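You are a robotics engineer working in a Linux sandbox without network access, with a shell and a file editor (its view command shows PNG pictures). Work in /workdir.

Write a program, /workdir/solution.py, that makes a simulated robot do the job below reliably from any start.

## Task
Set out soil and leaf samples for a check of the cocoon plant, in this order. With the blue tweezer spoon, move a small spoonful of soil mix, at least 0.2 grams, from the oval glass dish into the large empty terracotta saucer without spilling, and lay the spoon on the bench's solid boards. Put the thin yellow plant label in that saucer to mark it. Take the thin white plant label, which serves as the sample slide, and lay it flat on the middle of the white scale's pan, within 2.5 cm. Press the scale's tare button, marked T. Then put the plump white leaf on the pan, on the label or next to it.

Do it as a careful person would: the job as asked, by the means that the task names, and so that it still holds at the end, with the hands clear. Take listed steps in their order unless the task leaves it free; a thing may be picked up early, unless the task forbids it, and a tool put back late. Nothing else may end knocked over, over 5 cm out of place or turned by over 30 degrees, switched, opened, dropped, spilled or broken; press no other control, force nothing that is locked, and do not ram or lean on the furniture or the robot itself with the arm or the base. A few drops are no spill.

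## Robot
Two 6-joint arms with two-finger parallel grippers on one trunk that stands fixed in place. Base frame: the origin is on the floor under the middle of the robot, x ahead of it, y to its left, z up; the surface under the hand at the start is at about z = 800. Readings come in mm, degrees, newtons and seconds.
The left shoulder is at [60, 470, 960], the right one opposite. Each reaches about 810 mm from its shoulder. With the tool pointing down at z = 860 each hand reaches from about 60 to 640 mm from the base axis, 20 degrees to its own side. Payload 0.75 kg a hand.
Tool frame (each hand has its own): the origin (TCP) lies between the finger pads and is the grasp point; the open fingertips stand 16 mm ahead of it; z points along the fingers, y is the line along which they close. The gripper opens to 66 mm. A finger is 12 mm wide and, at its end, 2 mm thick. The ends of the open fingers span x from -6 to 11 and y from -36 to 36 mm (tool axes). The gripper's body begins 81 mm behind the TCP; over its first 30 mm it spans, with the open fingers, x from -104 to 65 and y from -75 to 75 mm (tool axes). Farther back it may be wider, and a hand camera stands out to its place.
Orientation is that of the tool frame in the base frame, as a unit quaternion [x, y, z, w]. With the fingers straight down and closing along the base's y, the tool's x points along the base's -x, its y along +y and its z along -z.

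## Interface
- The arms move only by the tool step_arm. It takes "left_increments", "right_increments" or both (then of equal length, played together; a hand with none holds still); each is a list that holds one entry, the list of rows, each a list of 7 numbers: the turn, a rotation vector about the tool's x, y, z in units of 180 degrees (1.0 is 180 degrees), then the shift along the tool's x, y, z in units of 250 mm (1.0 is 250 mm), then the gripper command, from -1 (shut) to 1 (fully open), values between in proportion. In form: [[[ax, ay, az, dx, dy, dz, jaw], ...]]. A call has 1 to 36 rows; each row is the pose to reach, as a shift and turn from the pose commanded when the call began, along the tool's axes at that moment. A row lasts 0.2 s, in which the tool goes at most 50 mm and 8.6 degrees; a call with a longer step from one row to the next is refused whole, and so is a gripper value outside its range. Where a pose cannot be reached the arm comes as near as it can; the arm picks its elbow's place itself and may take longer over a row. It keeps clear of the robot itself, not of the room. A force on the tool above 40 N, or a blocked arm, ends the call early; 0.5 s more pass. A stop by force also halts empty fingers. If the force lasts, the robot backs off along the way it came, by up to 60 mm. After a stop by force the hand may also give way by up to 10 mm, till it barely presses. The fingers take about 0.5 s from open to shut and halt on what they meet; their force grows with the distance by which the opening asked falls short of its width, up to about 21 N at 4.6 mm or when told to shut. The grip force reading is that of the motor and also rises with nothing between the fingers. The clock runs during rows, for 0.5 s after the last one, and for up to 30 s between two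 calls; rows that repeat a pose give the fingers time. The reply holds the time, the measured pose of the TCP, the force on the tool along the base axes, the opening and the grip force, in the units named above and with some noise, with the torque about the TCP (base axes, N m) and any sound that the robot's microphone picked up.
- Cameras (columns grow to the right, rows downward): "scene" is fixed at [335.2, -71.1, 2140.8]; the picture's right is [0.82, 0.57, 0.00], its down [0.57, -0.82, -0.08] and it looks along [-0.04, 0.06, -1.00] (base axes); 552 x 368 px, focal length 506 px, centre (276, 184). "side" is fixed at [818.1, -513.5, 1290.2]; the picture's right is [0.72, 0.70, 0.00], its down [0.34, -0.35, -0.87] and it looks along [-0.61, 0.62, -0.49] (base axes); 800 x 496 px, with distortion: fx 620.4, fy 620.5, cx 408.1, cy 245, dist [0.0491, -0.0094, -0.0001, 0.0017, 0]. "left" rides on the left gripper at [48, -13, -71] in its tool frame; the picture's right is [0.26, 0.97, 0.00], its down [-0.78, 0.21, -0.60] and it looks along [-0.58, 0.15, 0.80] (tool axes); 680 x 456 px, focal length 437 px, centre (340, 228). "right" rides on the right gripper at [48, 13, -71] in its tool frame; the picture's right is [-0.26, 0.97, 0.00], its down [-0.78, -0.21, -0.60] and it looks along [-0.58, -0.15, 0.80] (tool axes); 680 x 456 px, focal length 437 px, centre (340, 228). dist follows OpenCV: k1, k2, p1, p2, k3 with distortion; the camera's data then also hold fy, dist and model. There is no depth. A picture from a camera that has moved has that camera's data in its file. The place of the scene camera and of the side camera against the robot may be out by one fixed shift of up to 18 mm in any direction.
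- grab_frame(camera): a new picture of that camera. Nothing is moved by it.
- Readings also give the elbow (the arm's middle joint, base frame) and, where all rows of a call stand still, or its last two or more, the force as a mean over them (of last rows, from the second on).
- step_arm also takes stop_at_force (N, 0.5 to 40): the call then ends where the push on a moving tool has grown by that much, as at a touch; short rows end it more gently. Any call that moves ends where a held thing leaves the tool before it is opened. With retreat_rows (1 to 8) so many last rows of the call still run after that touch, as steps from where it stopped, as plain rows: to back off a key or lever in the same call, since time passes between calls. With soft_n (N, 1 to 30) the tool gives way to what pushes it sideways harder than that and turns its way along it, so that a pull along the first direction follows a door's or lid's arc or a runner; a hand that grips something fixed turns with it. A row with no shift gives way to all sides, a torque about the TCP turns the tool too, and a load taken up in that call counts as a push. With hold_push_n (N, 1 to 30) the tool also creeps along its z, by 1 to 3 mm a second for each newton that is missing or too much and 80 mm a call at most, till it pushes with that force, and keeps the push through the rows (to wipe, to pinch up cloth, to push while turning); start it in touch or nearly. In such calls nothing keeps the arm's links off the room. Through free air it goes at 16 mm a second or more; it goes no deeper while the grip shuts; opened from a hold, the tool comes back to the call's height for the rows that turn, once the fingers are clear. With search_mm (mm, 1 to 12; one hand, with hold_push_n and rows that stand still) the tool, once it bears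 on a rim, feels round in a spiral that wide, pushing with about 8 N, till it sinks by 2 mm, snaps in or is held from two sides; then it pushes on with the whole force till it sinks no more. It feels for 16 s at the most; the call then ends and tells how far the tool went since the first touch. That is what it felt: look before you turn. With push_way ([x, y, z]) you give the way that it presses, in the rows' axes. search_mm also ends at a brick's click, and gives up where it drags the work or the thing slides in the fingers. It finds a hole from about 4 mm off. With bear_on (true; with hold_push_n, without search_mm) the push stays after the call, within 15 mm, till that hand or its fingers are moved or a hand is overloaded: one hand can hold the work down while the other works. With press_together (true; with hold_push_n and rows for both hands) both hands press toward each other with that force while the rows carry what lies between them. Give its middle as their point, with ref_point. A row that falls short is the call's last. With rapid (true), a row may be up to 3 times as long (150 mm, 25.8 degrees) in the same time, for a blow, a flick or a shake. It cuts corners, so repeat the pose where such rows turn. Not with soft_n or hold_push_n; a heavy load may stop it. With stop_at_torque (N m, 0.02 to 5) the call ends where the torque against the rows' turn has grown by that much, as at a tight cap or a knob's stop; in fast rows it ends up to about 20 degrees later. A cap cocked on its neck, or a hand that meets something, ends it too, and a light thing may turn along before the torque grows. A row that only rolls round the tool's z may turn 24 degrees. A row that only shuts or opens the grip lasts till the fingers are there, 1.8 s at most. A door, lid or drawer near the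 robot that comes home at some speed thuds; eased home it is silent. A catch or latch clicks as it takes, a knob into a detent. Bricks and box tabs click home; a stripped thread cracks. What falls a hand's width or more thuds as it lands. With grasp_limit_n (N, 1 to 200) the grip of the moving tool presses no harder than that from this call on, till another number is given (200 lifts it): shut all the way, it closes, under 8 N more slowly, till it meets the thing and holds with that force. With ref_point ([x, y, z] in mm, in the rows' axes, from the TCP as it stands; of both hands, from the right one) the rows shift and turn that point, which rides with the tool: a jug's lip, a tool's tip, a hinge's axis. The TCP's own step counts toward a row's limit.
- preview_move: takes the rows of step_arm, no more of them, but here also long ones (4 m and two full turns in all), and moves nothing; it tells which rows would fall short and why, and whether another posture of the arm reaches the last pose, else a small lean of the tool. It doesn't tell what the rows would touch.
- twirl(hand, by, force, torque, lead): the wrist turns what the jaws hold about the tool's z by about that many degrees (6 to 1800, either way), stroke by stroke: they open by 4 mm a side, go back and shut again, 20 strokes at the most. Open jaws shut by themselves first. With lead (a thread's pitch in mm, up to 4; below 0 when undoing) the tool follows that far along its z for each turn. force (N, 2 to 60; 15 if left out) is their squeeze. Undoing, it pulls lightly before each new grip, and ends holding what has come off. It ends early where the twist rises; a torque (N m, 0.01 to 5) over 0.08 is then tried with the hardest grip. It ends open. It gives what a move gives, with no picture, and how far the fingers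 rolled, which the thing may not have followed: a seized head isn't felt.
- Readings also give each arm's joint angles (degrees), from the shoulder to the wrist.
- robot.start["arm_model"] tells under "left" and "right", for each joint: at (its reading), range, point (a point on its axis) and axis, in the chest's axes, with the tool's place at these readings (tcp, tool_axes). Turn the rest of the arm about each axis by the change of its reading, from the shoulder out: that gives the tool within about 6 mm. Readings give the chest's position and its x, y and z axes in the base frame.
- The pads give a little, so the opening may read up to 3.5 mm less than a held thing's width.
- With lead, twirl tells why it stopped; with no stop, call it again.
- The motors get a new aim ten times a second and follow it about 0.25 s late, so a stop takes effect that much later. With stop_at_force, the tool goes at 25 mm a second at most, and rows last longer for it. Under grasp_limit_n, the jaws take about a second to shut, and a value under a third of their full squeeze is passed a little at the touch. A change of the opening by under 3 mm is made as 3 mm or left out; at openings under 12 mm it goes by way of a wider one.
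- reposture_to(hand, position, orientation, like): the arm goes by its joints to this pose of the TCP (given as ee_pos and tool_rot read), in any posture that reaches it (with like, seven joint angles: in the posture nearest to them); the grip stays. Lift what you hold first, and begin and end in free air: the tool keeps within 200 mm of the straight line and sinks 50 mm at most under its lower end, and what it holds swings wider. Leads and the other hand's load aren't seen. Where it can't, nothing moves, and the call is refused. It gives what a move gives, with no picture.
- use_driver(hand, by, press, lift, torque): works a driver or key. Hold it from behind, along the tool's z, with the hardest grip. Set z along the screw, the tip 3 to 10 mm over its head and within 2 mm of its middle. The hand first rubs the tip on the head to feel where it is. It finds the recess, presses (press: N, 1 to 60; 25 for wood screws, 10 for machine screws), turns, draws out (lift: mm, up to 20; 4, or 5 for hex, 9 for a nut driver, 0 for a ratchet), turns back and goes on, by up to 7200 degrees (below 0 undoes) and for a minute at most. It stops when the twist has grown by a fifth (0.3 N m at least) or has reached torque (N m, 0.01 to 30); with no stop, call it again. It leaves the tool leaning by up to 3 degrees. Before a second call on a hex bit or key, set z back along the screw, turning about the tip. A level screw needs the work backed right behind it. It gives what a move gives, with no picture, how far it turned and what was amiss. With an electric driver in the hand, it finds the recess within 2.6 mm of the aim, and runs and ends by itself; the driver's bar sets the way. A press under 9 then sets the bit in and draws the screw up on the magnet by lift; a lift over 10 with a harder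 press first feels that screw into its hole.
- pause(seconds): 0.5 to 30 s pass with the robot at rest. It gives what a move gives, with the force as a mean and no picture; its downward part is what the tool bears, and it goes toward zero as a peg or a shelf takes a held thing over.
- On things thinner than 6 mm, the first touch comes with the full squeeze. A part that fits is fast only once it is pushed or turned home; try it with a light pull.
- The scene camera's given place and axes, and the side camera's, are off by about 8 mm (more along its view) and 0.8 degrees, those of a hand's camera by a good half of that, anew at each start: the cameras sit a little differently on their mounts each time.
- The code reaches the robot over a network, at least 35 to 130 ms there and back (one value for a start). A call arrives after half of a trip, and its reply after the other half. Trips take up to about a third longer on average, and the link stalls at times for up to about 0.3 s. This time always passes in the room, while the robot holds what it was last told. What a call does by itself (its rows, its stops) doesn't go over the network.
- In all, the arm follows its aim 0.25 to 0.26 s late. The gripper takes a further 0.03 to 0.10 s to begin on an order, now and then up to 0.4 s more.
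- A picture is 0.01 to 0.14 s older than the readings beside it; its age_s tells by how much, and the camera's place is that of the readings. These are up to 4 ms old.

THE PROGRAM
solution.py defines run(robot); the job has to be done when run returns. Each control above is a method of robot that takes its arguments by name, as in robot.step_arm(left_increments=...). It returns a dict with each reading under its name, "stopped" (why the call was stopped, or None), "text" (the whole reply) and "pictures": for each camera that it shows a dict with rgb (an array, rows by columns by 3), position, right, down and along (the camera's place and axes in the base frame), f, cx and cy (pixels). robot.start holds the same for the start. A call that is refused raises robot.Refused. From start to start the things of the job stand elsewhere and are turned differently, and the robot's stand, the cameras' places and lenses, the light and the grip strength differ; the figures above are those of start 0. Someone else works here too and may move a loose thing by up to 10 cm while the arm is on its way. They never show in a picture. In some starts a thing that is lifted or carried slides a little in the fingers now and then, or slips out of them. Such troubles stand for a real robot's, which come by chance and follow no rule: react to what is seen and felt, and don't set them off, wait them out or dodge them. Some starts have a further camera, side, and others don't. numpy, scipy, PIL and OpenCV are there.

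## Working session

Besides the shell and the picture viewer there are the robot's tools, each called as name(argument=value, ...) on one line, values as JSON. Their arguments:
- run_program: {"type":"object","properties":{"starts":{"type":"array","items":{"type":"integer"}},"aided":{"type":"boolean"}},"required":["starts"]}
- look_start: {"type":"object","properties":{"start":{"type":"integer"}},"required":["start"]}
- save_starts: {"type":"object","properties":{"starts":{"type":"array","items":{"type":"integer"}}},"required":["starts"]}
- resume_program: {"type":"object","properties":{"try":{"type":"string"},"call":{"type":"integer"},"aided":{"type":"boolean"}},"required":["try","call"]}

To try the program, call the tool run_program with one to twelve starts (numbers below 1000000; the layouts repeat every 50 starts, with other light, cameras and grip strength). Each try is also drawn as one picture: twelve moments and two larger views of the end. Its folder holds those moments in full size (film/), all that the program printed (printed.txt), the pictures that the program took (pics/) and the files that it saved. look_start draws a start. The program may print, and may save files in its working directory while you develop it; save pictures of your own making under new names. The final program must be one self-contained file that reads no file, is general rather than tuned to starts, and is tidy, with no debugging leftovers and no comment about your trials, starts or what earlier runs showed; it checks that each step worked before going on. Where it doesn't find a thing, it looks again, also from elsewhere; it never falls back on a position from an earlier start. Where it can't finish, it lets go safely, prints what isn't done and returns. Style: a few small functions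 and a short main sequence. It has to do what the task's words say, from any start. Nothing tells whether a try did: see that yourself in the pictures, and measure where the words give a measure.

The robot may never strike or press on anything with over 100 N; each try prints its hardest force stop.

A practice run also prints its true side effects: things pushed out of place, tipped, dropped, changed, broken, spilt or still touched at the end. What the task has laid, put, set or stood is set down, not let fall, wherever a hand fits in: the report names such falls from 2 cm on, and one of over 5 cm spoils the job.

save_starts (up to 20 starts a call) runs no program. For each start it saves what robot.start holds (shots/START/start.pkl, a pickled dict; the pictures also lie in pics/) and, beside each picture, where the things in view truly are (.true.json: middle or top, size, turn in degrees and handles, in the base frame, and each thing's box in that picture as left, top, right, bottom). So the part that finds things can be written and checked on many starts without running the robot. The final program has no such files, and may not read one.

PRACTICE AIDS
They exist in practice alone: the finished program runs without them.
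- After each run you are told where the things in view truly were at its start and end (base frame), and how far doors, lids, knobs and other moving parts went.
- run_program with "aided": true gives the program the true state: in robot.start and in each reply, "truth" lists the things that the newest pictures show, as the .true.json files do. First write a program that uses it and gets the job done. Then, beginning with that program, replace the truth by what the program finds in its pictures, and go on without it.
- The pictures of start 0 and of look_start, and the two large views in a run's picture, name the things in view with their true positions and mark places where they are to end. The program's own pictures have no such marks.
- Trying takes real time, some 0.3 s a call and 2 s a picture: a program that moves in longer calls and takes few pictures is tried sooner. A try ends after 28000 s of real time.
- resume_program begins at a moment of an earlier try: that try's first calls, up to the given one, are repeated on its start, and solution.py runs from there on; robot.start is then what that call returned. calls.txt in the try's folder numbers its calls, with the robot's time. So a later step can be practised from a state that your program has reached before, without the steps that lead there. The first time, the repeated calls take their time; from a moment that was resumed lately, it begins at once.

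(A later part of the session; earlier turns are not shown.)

```bash
cd /workdir && ls -la . dev tools runs | head -120 && cat dev/ctl.py
```

```text
.:
total 52
drwxr-xr-x  9 agent agent  4096 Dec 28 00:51 .
drwxr-xr-x 22 root  root   4096 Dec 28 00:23 ..
drwxr-xr-x  2 agent agent  4096 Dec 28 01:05 dev
drwxr-xr-x  2 agent agent  4096 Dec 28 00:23 pics
drwxr-xr-x 18 agent agent  4096 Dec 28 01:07 runs
drwxr-xr-x 52 agent agent  4096 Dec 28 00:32 shots
-rw-r--r--  1 agent agent 11920 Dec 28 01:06 solution.py
drwxr-xr-x  3 agent agent  4096 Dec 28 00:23 start0
drwxr-xr-x  2 agent agent  4096 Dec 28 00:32 tools
drwxr-xr-x  2 agent agent  4096 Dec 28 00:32 view

dev:
total 96
drwxr-xr-x 2 agent agent  4096 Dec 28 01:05 .
drwxr-xr-x 9 agent agent  4096 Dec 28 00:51 ..
-rw-r--r-- 1 agent agent  1195 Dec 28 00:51 an1.py
-rw-r--r-- 1 agent agent  1874 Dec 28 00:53 an2.py
-rw-r--r-- 1 agent agent  1080 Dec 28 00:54 an3.py
-rw-r--r-- 1 agent agent  1082 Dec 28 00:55 an4.py
-rw-r--r-- 1 agent agent  1572 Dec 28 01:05 an5.py
-rw-r--r-- 1 agent agent  2253 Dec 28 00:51 ba1.py
-rw-r--r-- 1 agent agent  1737 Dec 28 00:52 ba2.py
-rw-r--r-- 1 agent agent  4409 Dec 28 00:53 ba3.py
-rw-r--r-- 1 agent agent  2092 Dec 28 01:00 cal0.py
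-rw-r--r-- 1 agent agent 11290 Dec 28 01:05 ctl.py
-rw-r--r-- 1 agent agent   988 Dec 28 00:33 e1.py
-rw-r--r-- 1 agent agent  1543 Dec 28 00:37 e2.py
-rw-r--r-- 1 agent agent  1844 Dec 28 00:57 e3.py
-rw-r--r-- 1 agent agent  2368 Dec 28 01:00 e4.py
-rw-r--r-- 1 agent agent   630 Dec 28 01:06 e5.py
-rw-r--r-- 1 agent agent   245 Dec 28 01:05 fake.py
-rw-r--r-- 1 agent agent  1364 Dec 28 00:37 kin.py
-rw-r--r-- 1 agent agent  2332 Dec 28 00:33 lib0.py
-rw-r--r-- 1 agent agent  2974 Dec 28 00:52 vis0.py

runs:
total 72
drwxr-xr-x 18 agent agent 4096 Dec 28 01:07 .
drwxr-xr-x  9 agent agent 4096 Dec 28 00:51 ..
drwxr-xr-x  4 agent agent 4096 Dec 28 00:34 004_start0
drwxr-xr-x  4 agent agent 4096 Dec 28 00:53 005_start0
drwxr-xr-x  4 agent agent 4096 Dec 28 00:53 005_start6
drwxr-xr-x  4 agent agent 4096 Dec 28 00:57 006_start0
drwxr-xr-x  4 agent agent 4096 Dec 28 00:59 007_start0
drwxr-xr-x  4 agent agent 4096 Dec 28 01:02 008_start0
drwxr-xr-x  4 agent agent 4096 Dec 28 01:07 009_start0
drwxr-xr-x  4 agent agent 4096 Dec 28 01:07 009_start113
drwxr-xr-x  4 agent agent 4096 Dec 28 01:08 009_start125
drwxr-xr-x  4 agent agent 4096 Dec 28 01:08 009_start130
drwxr-xr-x  4 agent agent 4096 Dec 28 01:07 009_start16
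drwxr-xr-x  4 agent agent 4096 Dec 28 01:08 009_start245
drwxr-xr-x  4 agent agent 4096 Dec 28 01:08 009_start321
drwxr-xr-x  4 agent agent 4096 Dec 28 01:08 009_start6
drwxr-xr-x  4 agent agent 4096 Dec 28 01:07 009_start8
drwxr-xr-x  4 agent agent 4096 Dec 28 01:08 009_start9

tools:
total 12
drwxr-xr-x 2 agent agent 4096 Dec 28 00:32 .
drwxr-xr-x 9 agent agent 4096 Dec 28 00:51 ..
-rw-r--r-- 1 agent agent  908 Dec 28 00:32 montage.py
import numpy as np
import cv2
from scipy import ndimage as ndi
from scipy.optimize import least_squares
from scipy.spatial.transform import Rotation

BENCH = 800.0
TIP = 16.0
OPEN = 66.0
JOINTS = [0, 1, 3, 4, 5, 6]
LAG_UP = np.array([-0.15, -0.5, -0.45, -0.15, -0.25, -0.2])
LAG_DOWN = np.array([0.12, -0.1, 0.45, 0.15, 0.25, 0.2])
LAG_UP_LOADED = np.array([0, 0.0, 0, 0, 0, 0])
LAG_DOWN_LOADED = np.array([0, 1.4, 0, 0, 0, 0])
FOCAL, CENTRE = 436.6, np.array([339.5, 227.5])
ERROR_SPREAD = np.array([1, 1, 1, 3, 2, 3] + [1, 1, 2.5, 6, 6, 8] + [0.01, 0.5, 0.5, 2, 2, 0.01] + [3])
LOG, LOOKS = [], []


class Unfinished(Exception):
    """A step of the job could not be done."""


# ---------------------------------------------------------------- geometry

def turn(vector):
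    return cv2.Rodrigues(np.asarray(vector, float))[0]


def turn_of(matrix):
    return Rotation.from_matrix(matrix[:3, :3]).as_rotvec()


def pose(position=(0, 0, 0), matrix=np.eye(3)):
    out = np.eye(4)
    out[:3, :3], out[:3, 3] = matrix, position
    return out


def twist(six):
    """Pose from a rotation vector in degrees and a shift in mm."""
    return pose(six[3:], turn(np.radians(six[:3])))


def inverse(frame):
    return pose(-frame[:3, :3].T @ frame[:3, 3], frame[:3, :3].T)


def apply(frame, points):
    return np.asarray(points, float) @ frame[:3, :3].T + frame[:3, 3]


def shifted(frame, by):
    return pose(frame[:3, 3] + by, frame[:3, :3])


def heading(yaw, pitch=0.0):
    """Axes whose x points along the compass angle yaw, dipped by pitch."""
    return turn([0, 0, np.radians(yaw)]) @ turn([0, np.radians(pitch), 0])


def tip_pose(point, yaw=0.0, lean=0.0):
    """Tool pose with the fingertips at point, pointing down and by lean toward yaw."""
    axes = heading(yaw, -lean) @ np.diag([-1.0, 1.0, -1.0])
    return pose(np.asarray(point, float) - TIP * axes[:, 2], axes)


def blend(a, b, share):
    swing = turn(share * turn_of(b[:3, :3] @ a[:3, :3].T))
    return pose(a[:3, 3] + share * (b[:3, 3] - a[:3, 3]), swing @ a[:3, :3])


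def apart(a, b):
    """Distance in mm and angle in degrees between two poses."""
    return (np.linalg.norm(a[:3, 3] - b[:3, 3]),
            np.degrees(np.linalg.norm(turn_of(a[:3, :3] @ b[:3, :3].T))))


def camera_mount(side):
    """The hand camera's nominal pose in the tool frame."""
    s = 1 if side == "right" else -1
    axes = [[-0.256 * s, 0.967, 0], [-0.775, -0.205 * s, -0.597], [-0.577, -0.153 * s, 0.802]]
    return pose([48, 12.75 * s, -70.8], Rotation.from_matrix(np.transpose(axes)).as_matrix())


class Chain:
    """Forward and inverse kinematics of one arm, from the robot's own model."""

    def __init__(self, start, side):
        model = start["arm_model"][side]
        chest = pose(start["chest position"], np.array(start["chest axes"]).T)
        self.home = np.radians(model["at"])[JOINTS]
        self.limits = np.radians(model["range"])[JOINTS] + np.radians([4, -4])
        self.limits[2, 0] = np.radians(16)
        self.points = apply(chest, model["point"])[JOINTS]
        axes = np.array(model["axis"])[JOINTS] @ chest[:3, :3].T
        self.axes = axes / np.linalg.norm(axes, axis=1)[:, None]
        self.tool = pose(start[side + "_ee_pos"],
                         Rotation.from_matrix(chest[:3, :3] @ np.array(model["tool_axes"]).T).as_matrix())

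    def forward(self, q, jacobian=False):
        frame, axes, points = np.eye(4), [], []
        for axis, point, angle in zip(self.axes, self.points, q - self.home):
            axes.append(frame[:3, :3] @ axis)
            points.append(apply(frame, point))
            swing = turn(axis * angle)
            frame = frame @ pose(point - swing @ point, swing)
        frame = frame @ self.tool
        if not jacobian:
            return frame
        return frame, np.vstack([np.cross(axes, frame[:3, 3] - points).T, np.transpose(axes)])

    def load(self, q):
        """Lever of the hand's weight about each joint, in units of 400 mm."""
        frame, jac = self.forward(q, True)
        return (jac[2] + np.cross(jac[3:].T, -120 * frame[:3, 2])[:, 2]) / 400

    def solve(self, goal, q):
        """Joint angles for goal, found from q, and what is left of the error."""
        weight = np.array([1, 1, 1, 200, 200, 200.0])
        for _ in range(40):
            frame, jac = self.forward(q, True)
            error = weight * np.r_[goal[:3, 3] - frame[:3, 3], turn_of(goal[:3, :3] @ frame[:3, :3].T)]
            if np.linalg.norm(error) < 0.02:
                break
            jac = jac * weight[:, None]
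            step = np.linalg.solve(jac.T @ jac + 16 * np.eye(6), jac.T @ error)
            q = np.clip(q + step / max(1, np.abs(step).max() / 0.3), *self.limits.T)
        return q, np.linalg.norm(error)


# ---------------------------------------------------------------- one arm

class Arm:
    """Moves the true tool of one soft arm, making up for its joint errors and friction."""

    def __init__(self, robot, side):
        self.robot, self.side = robot, side
        self.chain = Chain(robot.start, side)
        self.reply = robot.start
        self.errors = np.zeros(len(ERROR_SPREAD))
        self.mount = camera_mount(side)
        self.learned = np.zeros((2, 6))
        self.direction = np.zeros(6)
        self.opening = OPEN
        self.aim = self.joints()
        self.command = self.reading()
        self.anchor()

    def read(self, name):
        return self.reply[f"{self.side}_{name}"]

    def reading(self):
        return pose(self.read("ee_pos"), Rotation.from_quat(self.read("tool_rot")).as_matrix())

    def joints(self):
        return self.chain.solve(self.reading(), np.radians(self.read("joint angles"))[JOINTS])[0]

    def anchor(self):
        """Makes the commanded pose known exactly by commanding an absolute one."""
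        self.command = shifted(self.reading(), [0, 0, 5])
        self.reply = self.robot.reposture_to(
            hand=self.side, position=self.command[:3, 3].tolist(), like=self.read("joint angles"),
            orientation=Rotation.from_matrix(self.command[:3, :3]).as_quat().tolist())
        self.aim, self.direction = self.joints(), np.zeros(6)

    def bend(self, q, errors):
        """How far the links truly stand from the motor angles q."""
        return np.radians(errors[:6] + errors[12:18] * self.chain.load(q))

    def camera(self, q, errors=None):
        errors = self.errors if errors is None else errors
        links = self.chain.forward(q + self.bend(q, errors))
        return shifted(links, [0, 0, errors[18]]) @ twist(errors[6:12]) @ camera_mount(self.side)

    def tool(self, q=None):
        """Where the tool truly is, at the present or the given motor angles."""
        return self.camera(self.joints() if q is None else q) @ inverse(self.mount)

    def motors(self, goal, near):
        """Motor angles that bring the true tool to goal, and by how much they miss it."""
        links = goal @ self.mount @ inverse(twist(self.errors[6:12]) @ camera_mount(self.side))
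        q, error = self.chain.solve(shifted(links, [0, 0, -self.errors[18]]), near)
        return q - self.bend(q, self.errors), error

    def lag(self, q):
        """How far the joints stay from their command while moving as they now do."""
        load = -self.chain.load(q)[1]
        up, down = np.radians(LAG_UP + load * LAG_UP_LOADED), np.radians(LAG_DOWN + load * LAG_DOWN_LOADED)
        share = (self.direction + 1) / 2
        return share * (up + self.learned[1]) + (1 - share) * (down + self.learned[0])

    def send(self, aims, opening, **options):
        """Plays one row for each set of motor angles, leading each joint by its friction."""
        for first in range(0, len(aims), 36):
            rows, last = [], self.command
            for q in aims[first:first + 36]:
                moving = np.abs(q - self.aim) > 5e-4
                self.direction = np.where(moving, np.sign(q - self.aim), self.direction)
                self.aim = np.where(moving, q, self.aim)
                last = self.chain.forward(q - self.lag(q))
                step = inverse(self.command) @ last
                rows.append([*(turn_of(step) / np.pi), *(step[:3, 3] / 250), opening / 33 - 1])
            self.reply = self.robot.step_arm(**{self.side + "_increments": [np.array(rows).tolist()]}, **options)
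            self.command, self.opening = last, opening
            LOG.append((self.side, self.chain.solve(last, q)[0], self.joints(), q, self.direction.copy(), self.chain.load(q), len(rows), self.reply["time"]))
            if self.reply["stopped"]:
                print(self.reply["stopped"])
                self.command, self.aim = self.reading(), self.joints()
                return False
        return True

    def plan(self, goals, speed, spin):
        """Motor angles, row by row, for straight lines through the goals."""
        q, here, aims = self.aim, self.tool(self.aim), []
        for goal in goals:
            way, angle = apart(here, goal)
            count = int(np.ceil(max(way / speed, angle / spin, 0.5) * 1.4))
            for share in np.arange(1, count + 1) / count:
                eased = share - 0.4 * np.sin(2 * np.pi * share) / (2 * np.pi)
                q, error = self.motors(blend(here, goal, eased), q)
                if error > 2:
                    raise Unfinished(f"the {self.side} hand cannot reach {np.round(goal[:3, 3])}")
                aims.append(q)
            here = goal
        return aims

    def move(self, *goals, speed=32.0, spin=6.0, opening=None, exact=0.0, hold=1, **options):
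        """Takes the tool through the goals; speed and spin are the most per row."""
        aims = self.plan(goals, speed, spin)
        done = self.send(aims + aims[-1:] * hold, self.opening if opening is None else opening, **options)
        if done and exact:
            self.settle(aims[-1], exact)
        return done

    def settle(self, q, within):
        """Learns what each joint still lacks and closes in on the motor angles q."""
        for _ in range(4):
            now = self.joints()
            way, angle = apart(self.tool(now), self.tool(q))
            if way < within and angle < 1.0:
                return
            self.learned[(self.direction > 0).astype(int), np.arange(6)] += 0.7 * np.clip(now - q, -0.015, 0.015)
            self.aim = np.where(np.abs(now - q) > 2e-3, now, q)
            self.send([q, q], self.opening)

    def grip(self, opening, rows=4, **options):
        """Works the fingers with the joints resting in the middle of their friction."""
        self.aim, self.direction = self.joints(), np.zeros(6)
        self.send([self.aim] * rows, opening, **options)
        return self.read("finger_gap")

    def look(self):
        rgb = self.robot.grab_frame(camera=self.side)
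        LOOKS.append(dict(side=self.side, q=self.joints(), pic=rgb["pictures"][self.side], truth=rgb.get("truth")))
        return rgb

    def view_pose(self, point, distance, yaw, lean, pixel=(340, 140)):
        """Tool pose from which the camera shows point at that pixel."""
        frame = tip_pose([0, 0, 0], yaw, lean)
        ray = np.r_[(np.array(pixel) - CENTRE) / FOCAL, 1]
        return shifted(frame, point - apply(frame @ self.mount, distance * ray / np.linalg.norm(ray)))
```

```bash
cd /workdir && cat dev/vis0.py && cat dev/e5.py && cat tools/montage.py
```

```text
from scipy.optimize import least_squares
from scipy.sparse import lil_matrix
from scipy import ndimage as ndi
F0,CX,CY=436.6,340.,228.
def proj(R,c,X):
    Y=(X-c)@R
    return Y[...,:2]/Y[...,2:]*F0+[CX-.5,CY-.5]
def rays(R,uv):
    uv=np.asarray(uv,float)
    return np.concatenate([(uv-[CX-.5,CY-.5])/F0,np.ones(uv.shape[:-1]+(1,))],-1)@R.T
def hit(R,c,uv,z):
    d=rays(R,uv); return c+d*((z-c[2])/d[...,2:])
def seams(rgb,R,c,free,dbg=None):
    g=cv2.GaussianBlur(np.log(rgb.astype(np.float32).mean(2)+10),(0,0),.8)
    cl=cv2.morphologyEx(g,cv2.MORPH_CLOSE,np.ones((9,9)))
    ridge=cl-g
    s=cv2.medianBlur(rgb,11).astype(np.float32)+1
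    wood=(s[...,0]/s[...,2]>1.03)&(s[...,0]/s[...,2]<1.6)&(s.mean(2)>90)&free
    wood=cv2.erode(wood.astype(np.uint8),np.ones((7,7)))>0
    Hxx=cv2.Sobel(g,cv2.CV_32F,2,0);Hyy=cv2.Sobel(g,cv2.CV_32F,0,2);Hxy=cv2.Sobel(g,cv2.CV_32F,1,1)
    th=.5*np.arctan2(2*Hxy,Hxx-Hyy)
    v,u=np.nonzero(wood&(ridge>.07)); n=np.c_[np.cos(th[v,u]),np.sin(th[v,u])]
    at=lambda k: ndi.map_coordinates(g,[v+k*n[:,1],u+k*n[:,0]],order=1,mode='nearest')
    a,b,d=at(-1),at(0),at(1)
    ok=(b<=a)&(b<d)
    uv=np.c_[u,v]+n*(.5*(a-d)/(a-2*b+d+1e-9))[:,None]
    P=hit(R,c,uv,800); T=hit(R,c,uv+n[:,::-1]*[1,-1],800)-P
    ok&=(np.abs(T[:,0])<.35*np.abs(T[:,1]))&(rays(R,uv)[:,2]<-.3)
    uv,P=uv[ok],P[ok]; out=[]
    while len(uv)>50:
        best=(0,)
        for k in np.arange(-.2,.2,.005):
            x=P[:,0]-k*(P[:,1]-P[:,1].mean()); h=np.bincount((x-x.min()).astype(int)); h=np.convolve(h,[1,1,1],'same')
            if h.max()>best[0]: best=(h.max(),np.abs(x-x.min()-h.argmax()-.5))
        sel=best[1]<2
        if sel.sum()<50: break
        for tol in(1.5,1,.7):
            m=uv[sel].mean(0); t=np.linalg.svd(uv[sel]-m,full_matrices=False)[2]
            e=np.abs((uv-m)@t[1]); sel=e<tol
            if sel.sum()<5: break
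        if sel.sum()>=50:
            l=(uv[sel]-m)@t[0]; out.append((m+np.outer([l.mean()-l.std(),l.mean()+l.std()],t[0]),sel.sum()))
        keep=(e>5)&(best[1]>2); uv,P=uv[keep],P[keep]
    return out
ANG=np.radians(np.arange(0,360,15)); DIRS=np.c_[np.cos(ANG),np.sin(ANG)]
def terra(rgb):
    s=cv2.GaussianBlur(rgb.astype(np.float32),(0,0),.7)+4
    return (s[...,0]-s[...,1])/(s[...,0]+s[...,1])
def blobs(score,thr,block,minarea=300):
    up=cv2.resize(score,None,fx=3,fy=3,interpolation=cv2.INTER_LINEAR)>thr
    cs,_=cv2.findContours(cv2.morphologyEx(up.astype(np.uint8),cv2.MORPH_OPEN,np.ones((5,5))),cv2.RETR_EXTERNAL,cv2.CHAIN_APPROX_NONE)
    out=[]
    for c in cs:
        if cv2.contourArea(c)<minarea*9: continue
        p=(c[:,0]-1)/3; d=p@DIRS.T; k=d.argmax(0); q=np.round(p[k]).astype(int)
        out.append(dict(sup=d.max(0)+.17,ok=~block[q[:,1],q[:,0]],pts=p[k],c=p.mean(0),area=cv2.contourArea(c)/9))
    return out
def lathe(x,y,prof,n=48):
    a=np.linspace(0,2*np.pi,n,endpoint=False)
    return np.concatenate([np.c_[x+r*np.cos(a),y+r*np.sin(a),np.full(n,800+z)] for r,z in prof])
import pickle
SURVEY = [(400, 260, 380, 0, -10), (320, 270, 340, 40, -10), (400, 30, 380, 50, 5), (560, 200, 360, 20, 20),
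          (450, 250, 300, 80, 20), (330, 280, 300, 110, 10), (450, 330, 330, 45, -8), (570, 330, 330, -25, 10), (600, 220, 290, 0, 28), (430, 250, 280, -35, -10)]
def run(robot):
    R=Arm(robot,'right'); L=Arm(robot,'left')
    L.move(tip_pose([300,380,1060]))
    for A,s in((R,-1),(L,1)):
        for x,y,d,yaw,lean in SURVEY:
            A.move(A.view_pose([x,s*y,800],d,-s*yaw,lean)); A.look()
        A.move(tip_pose([300,s*380,1060]))
    pickle.dump((robot.start,LOOKS,LOG),open('survey.pkl','wb'))
import sys, cv2, numpy as np
def montage(imgs, cols, w=None):
    if w: imgs=[cv2.resize(i,(w,int(i.shape[0]*w/i.shape[1])),interpolation=cv2.INTER_AREA) for i in imgs]
    H=max(i.shape[0] for i in imgs); W=max(i.shape[1] for i in imgs)
    rows=(len(imgs)+cols-1)//cols
    out=np.zeros((rows*H,cols*W,3),np.uint8)
    for k,i in enumerate(imgs):
        out[k//cols*H:k//cols*H+i.shape[0],k%cols*W:k%cols*W+i.shape[1]]=i
    return out
if __name__=='__main__':
    out,cols,w=sys.argv[1],int(sys.argv[2]),int(sys.argv[3])
    imgs=[]
    for f in sys.argv[4:]:
        i=cv2.imread(f)
        if i is None: continue
        if w: i=cv2.resize(i,(w,int(i.shape[0]*w/i.shape[1])),interpolation=cv2.INTER_AREA)
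        t=f.replace('/pics/','/')[-34:]
        cv2.putText(i,t,(4,14),0,0.45,(0,0,0),3);cv2.putText(i,t,(4,14),0,0.45,(0,255,255),1)
        imgs.append(i)
    cv2.imwrite(out,montage(imgs,cols))
```

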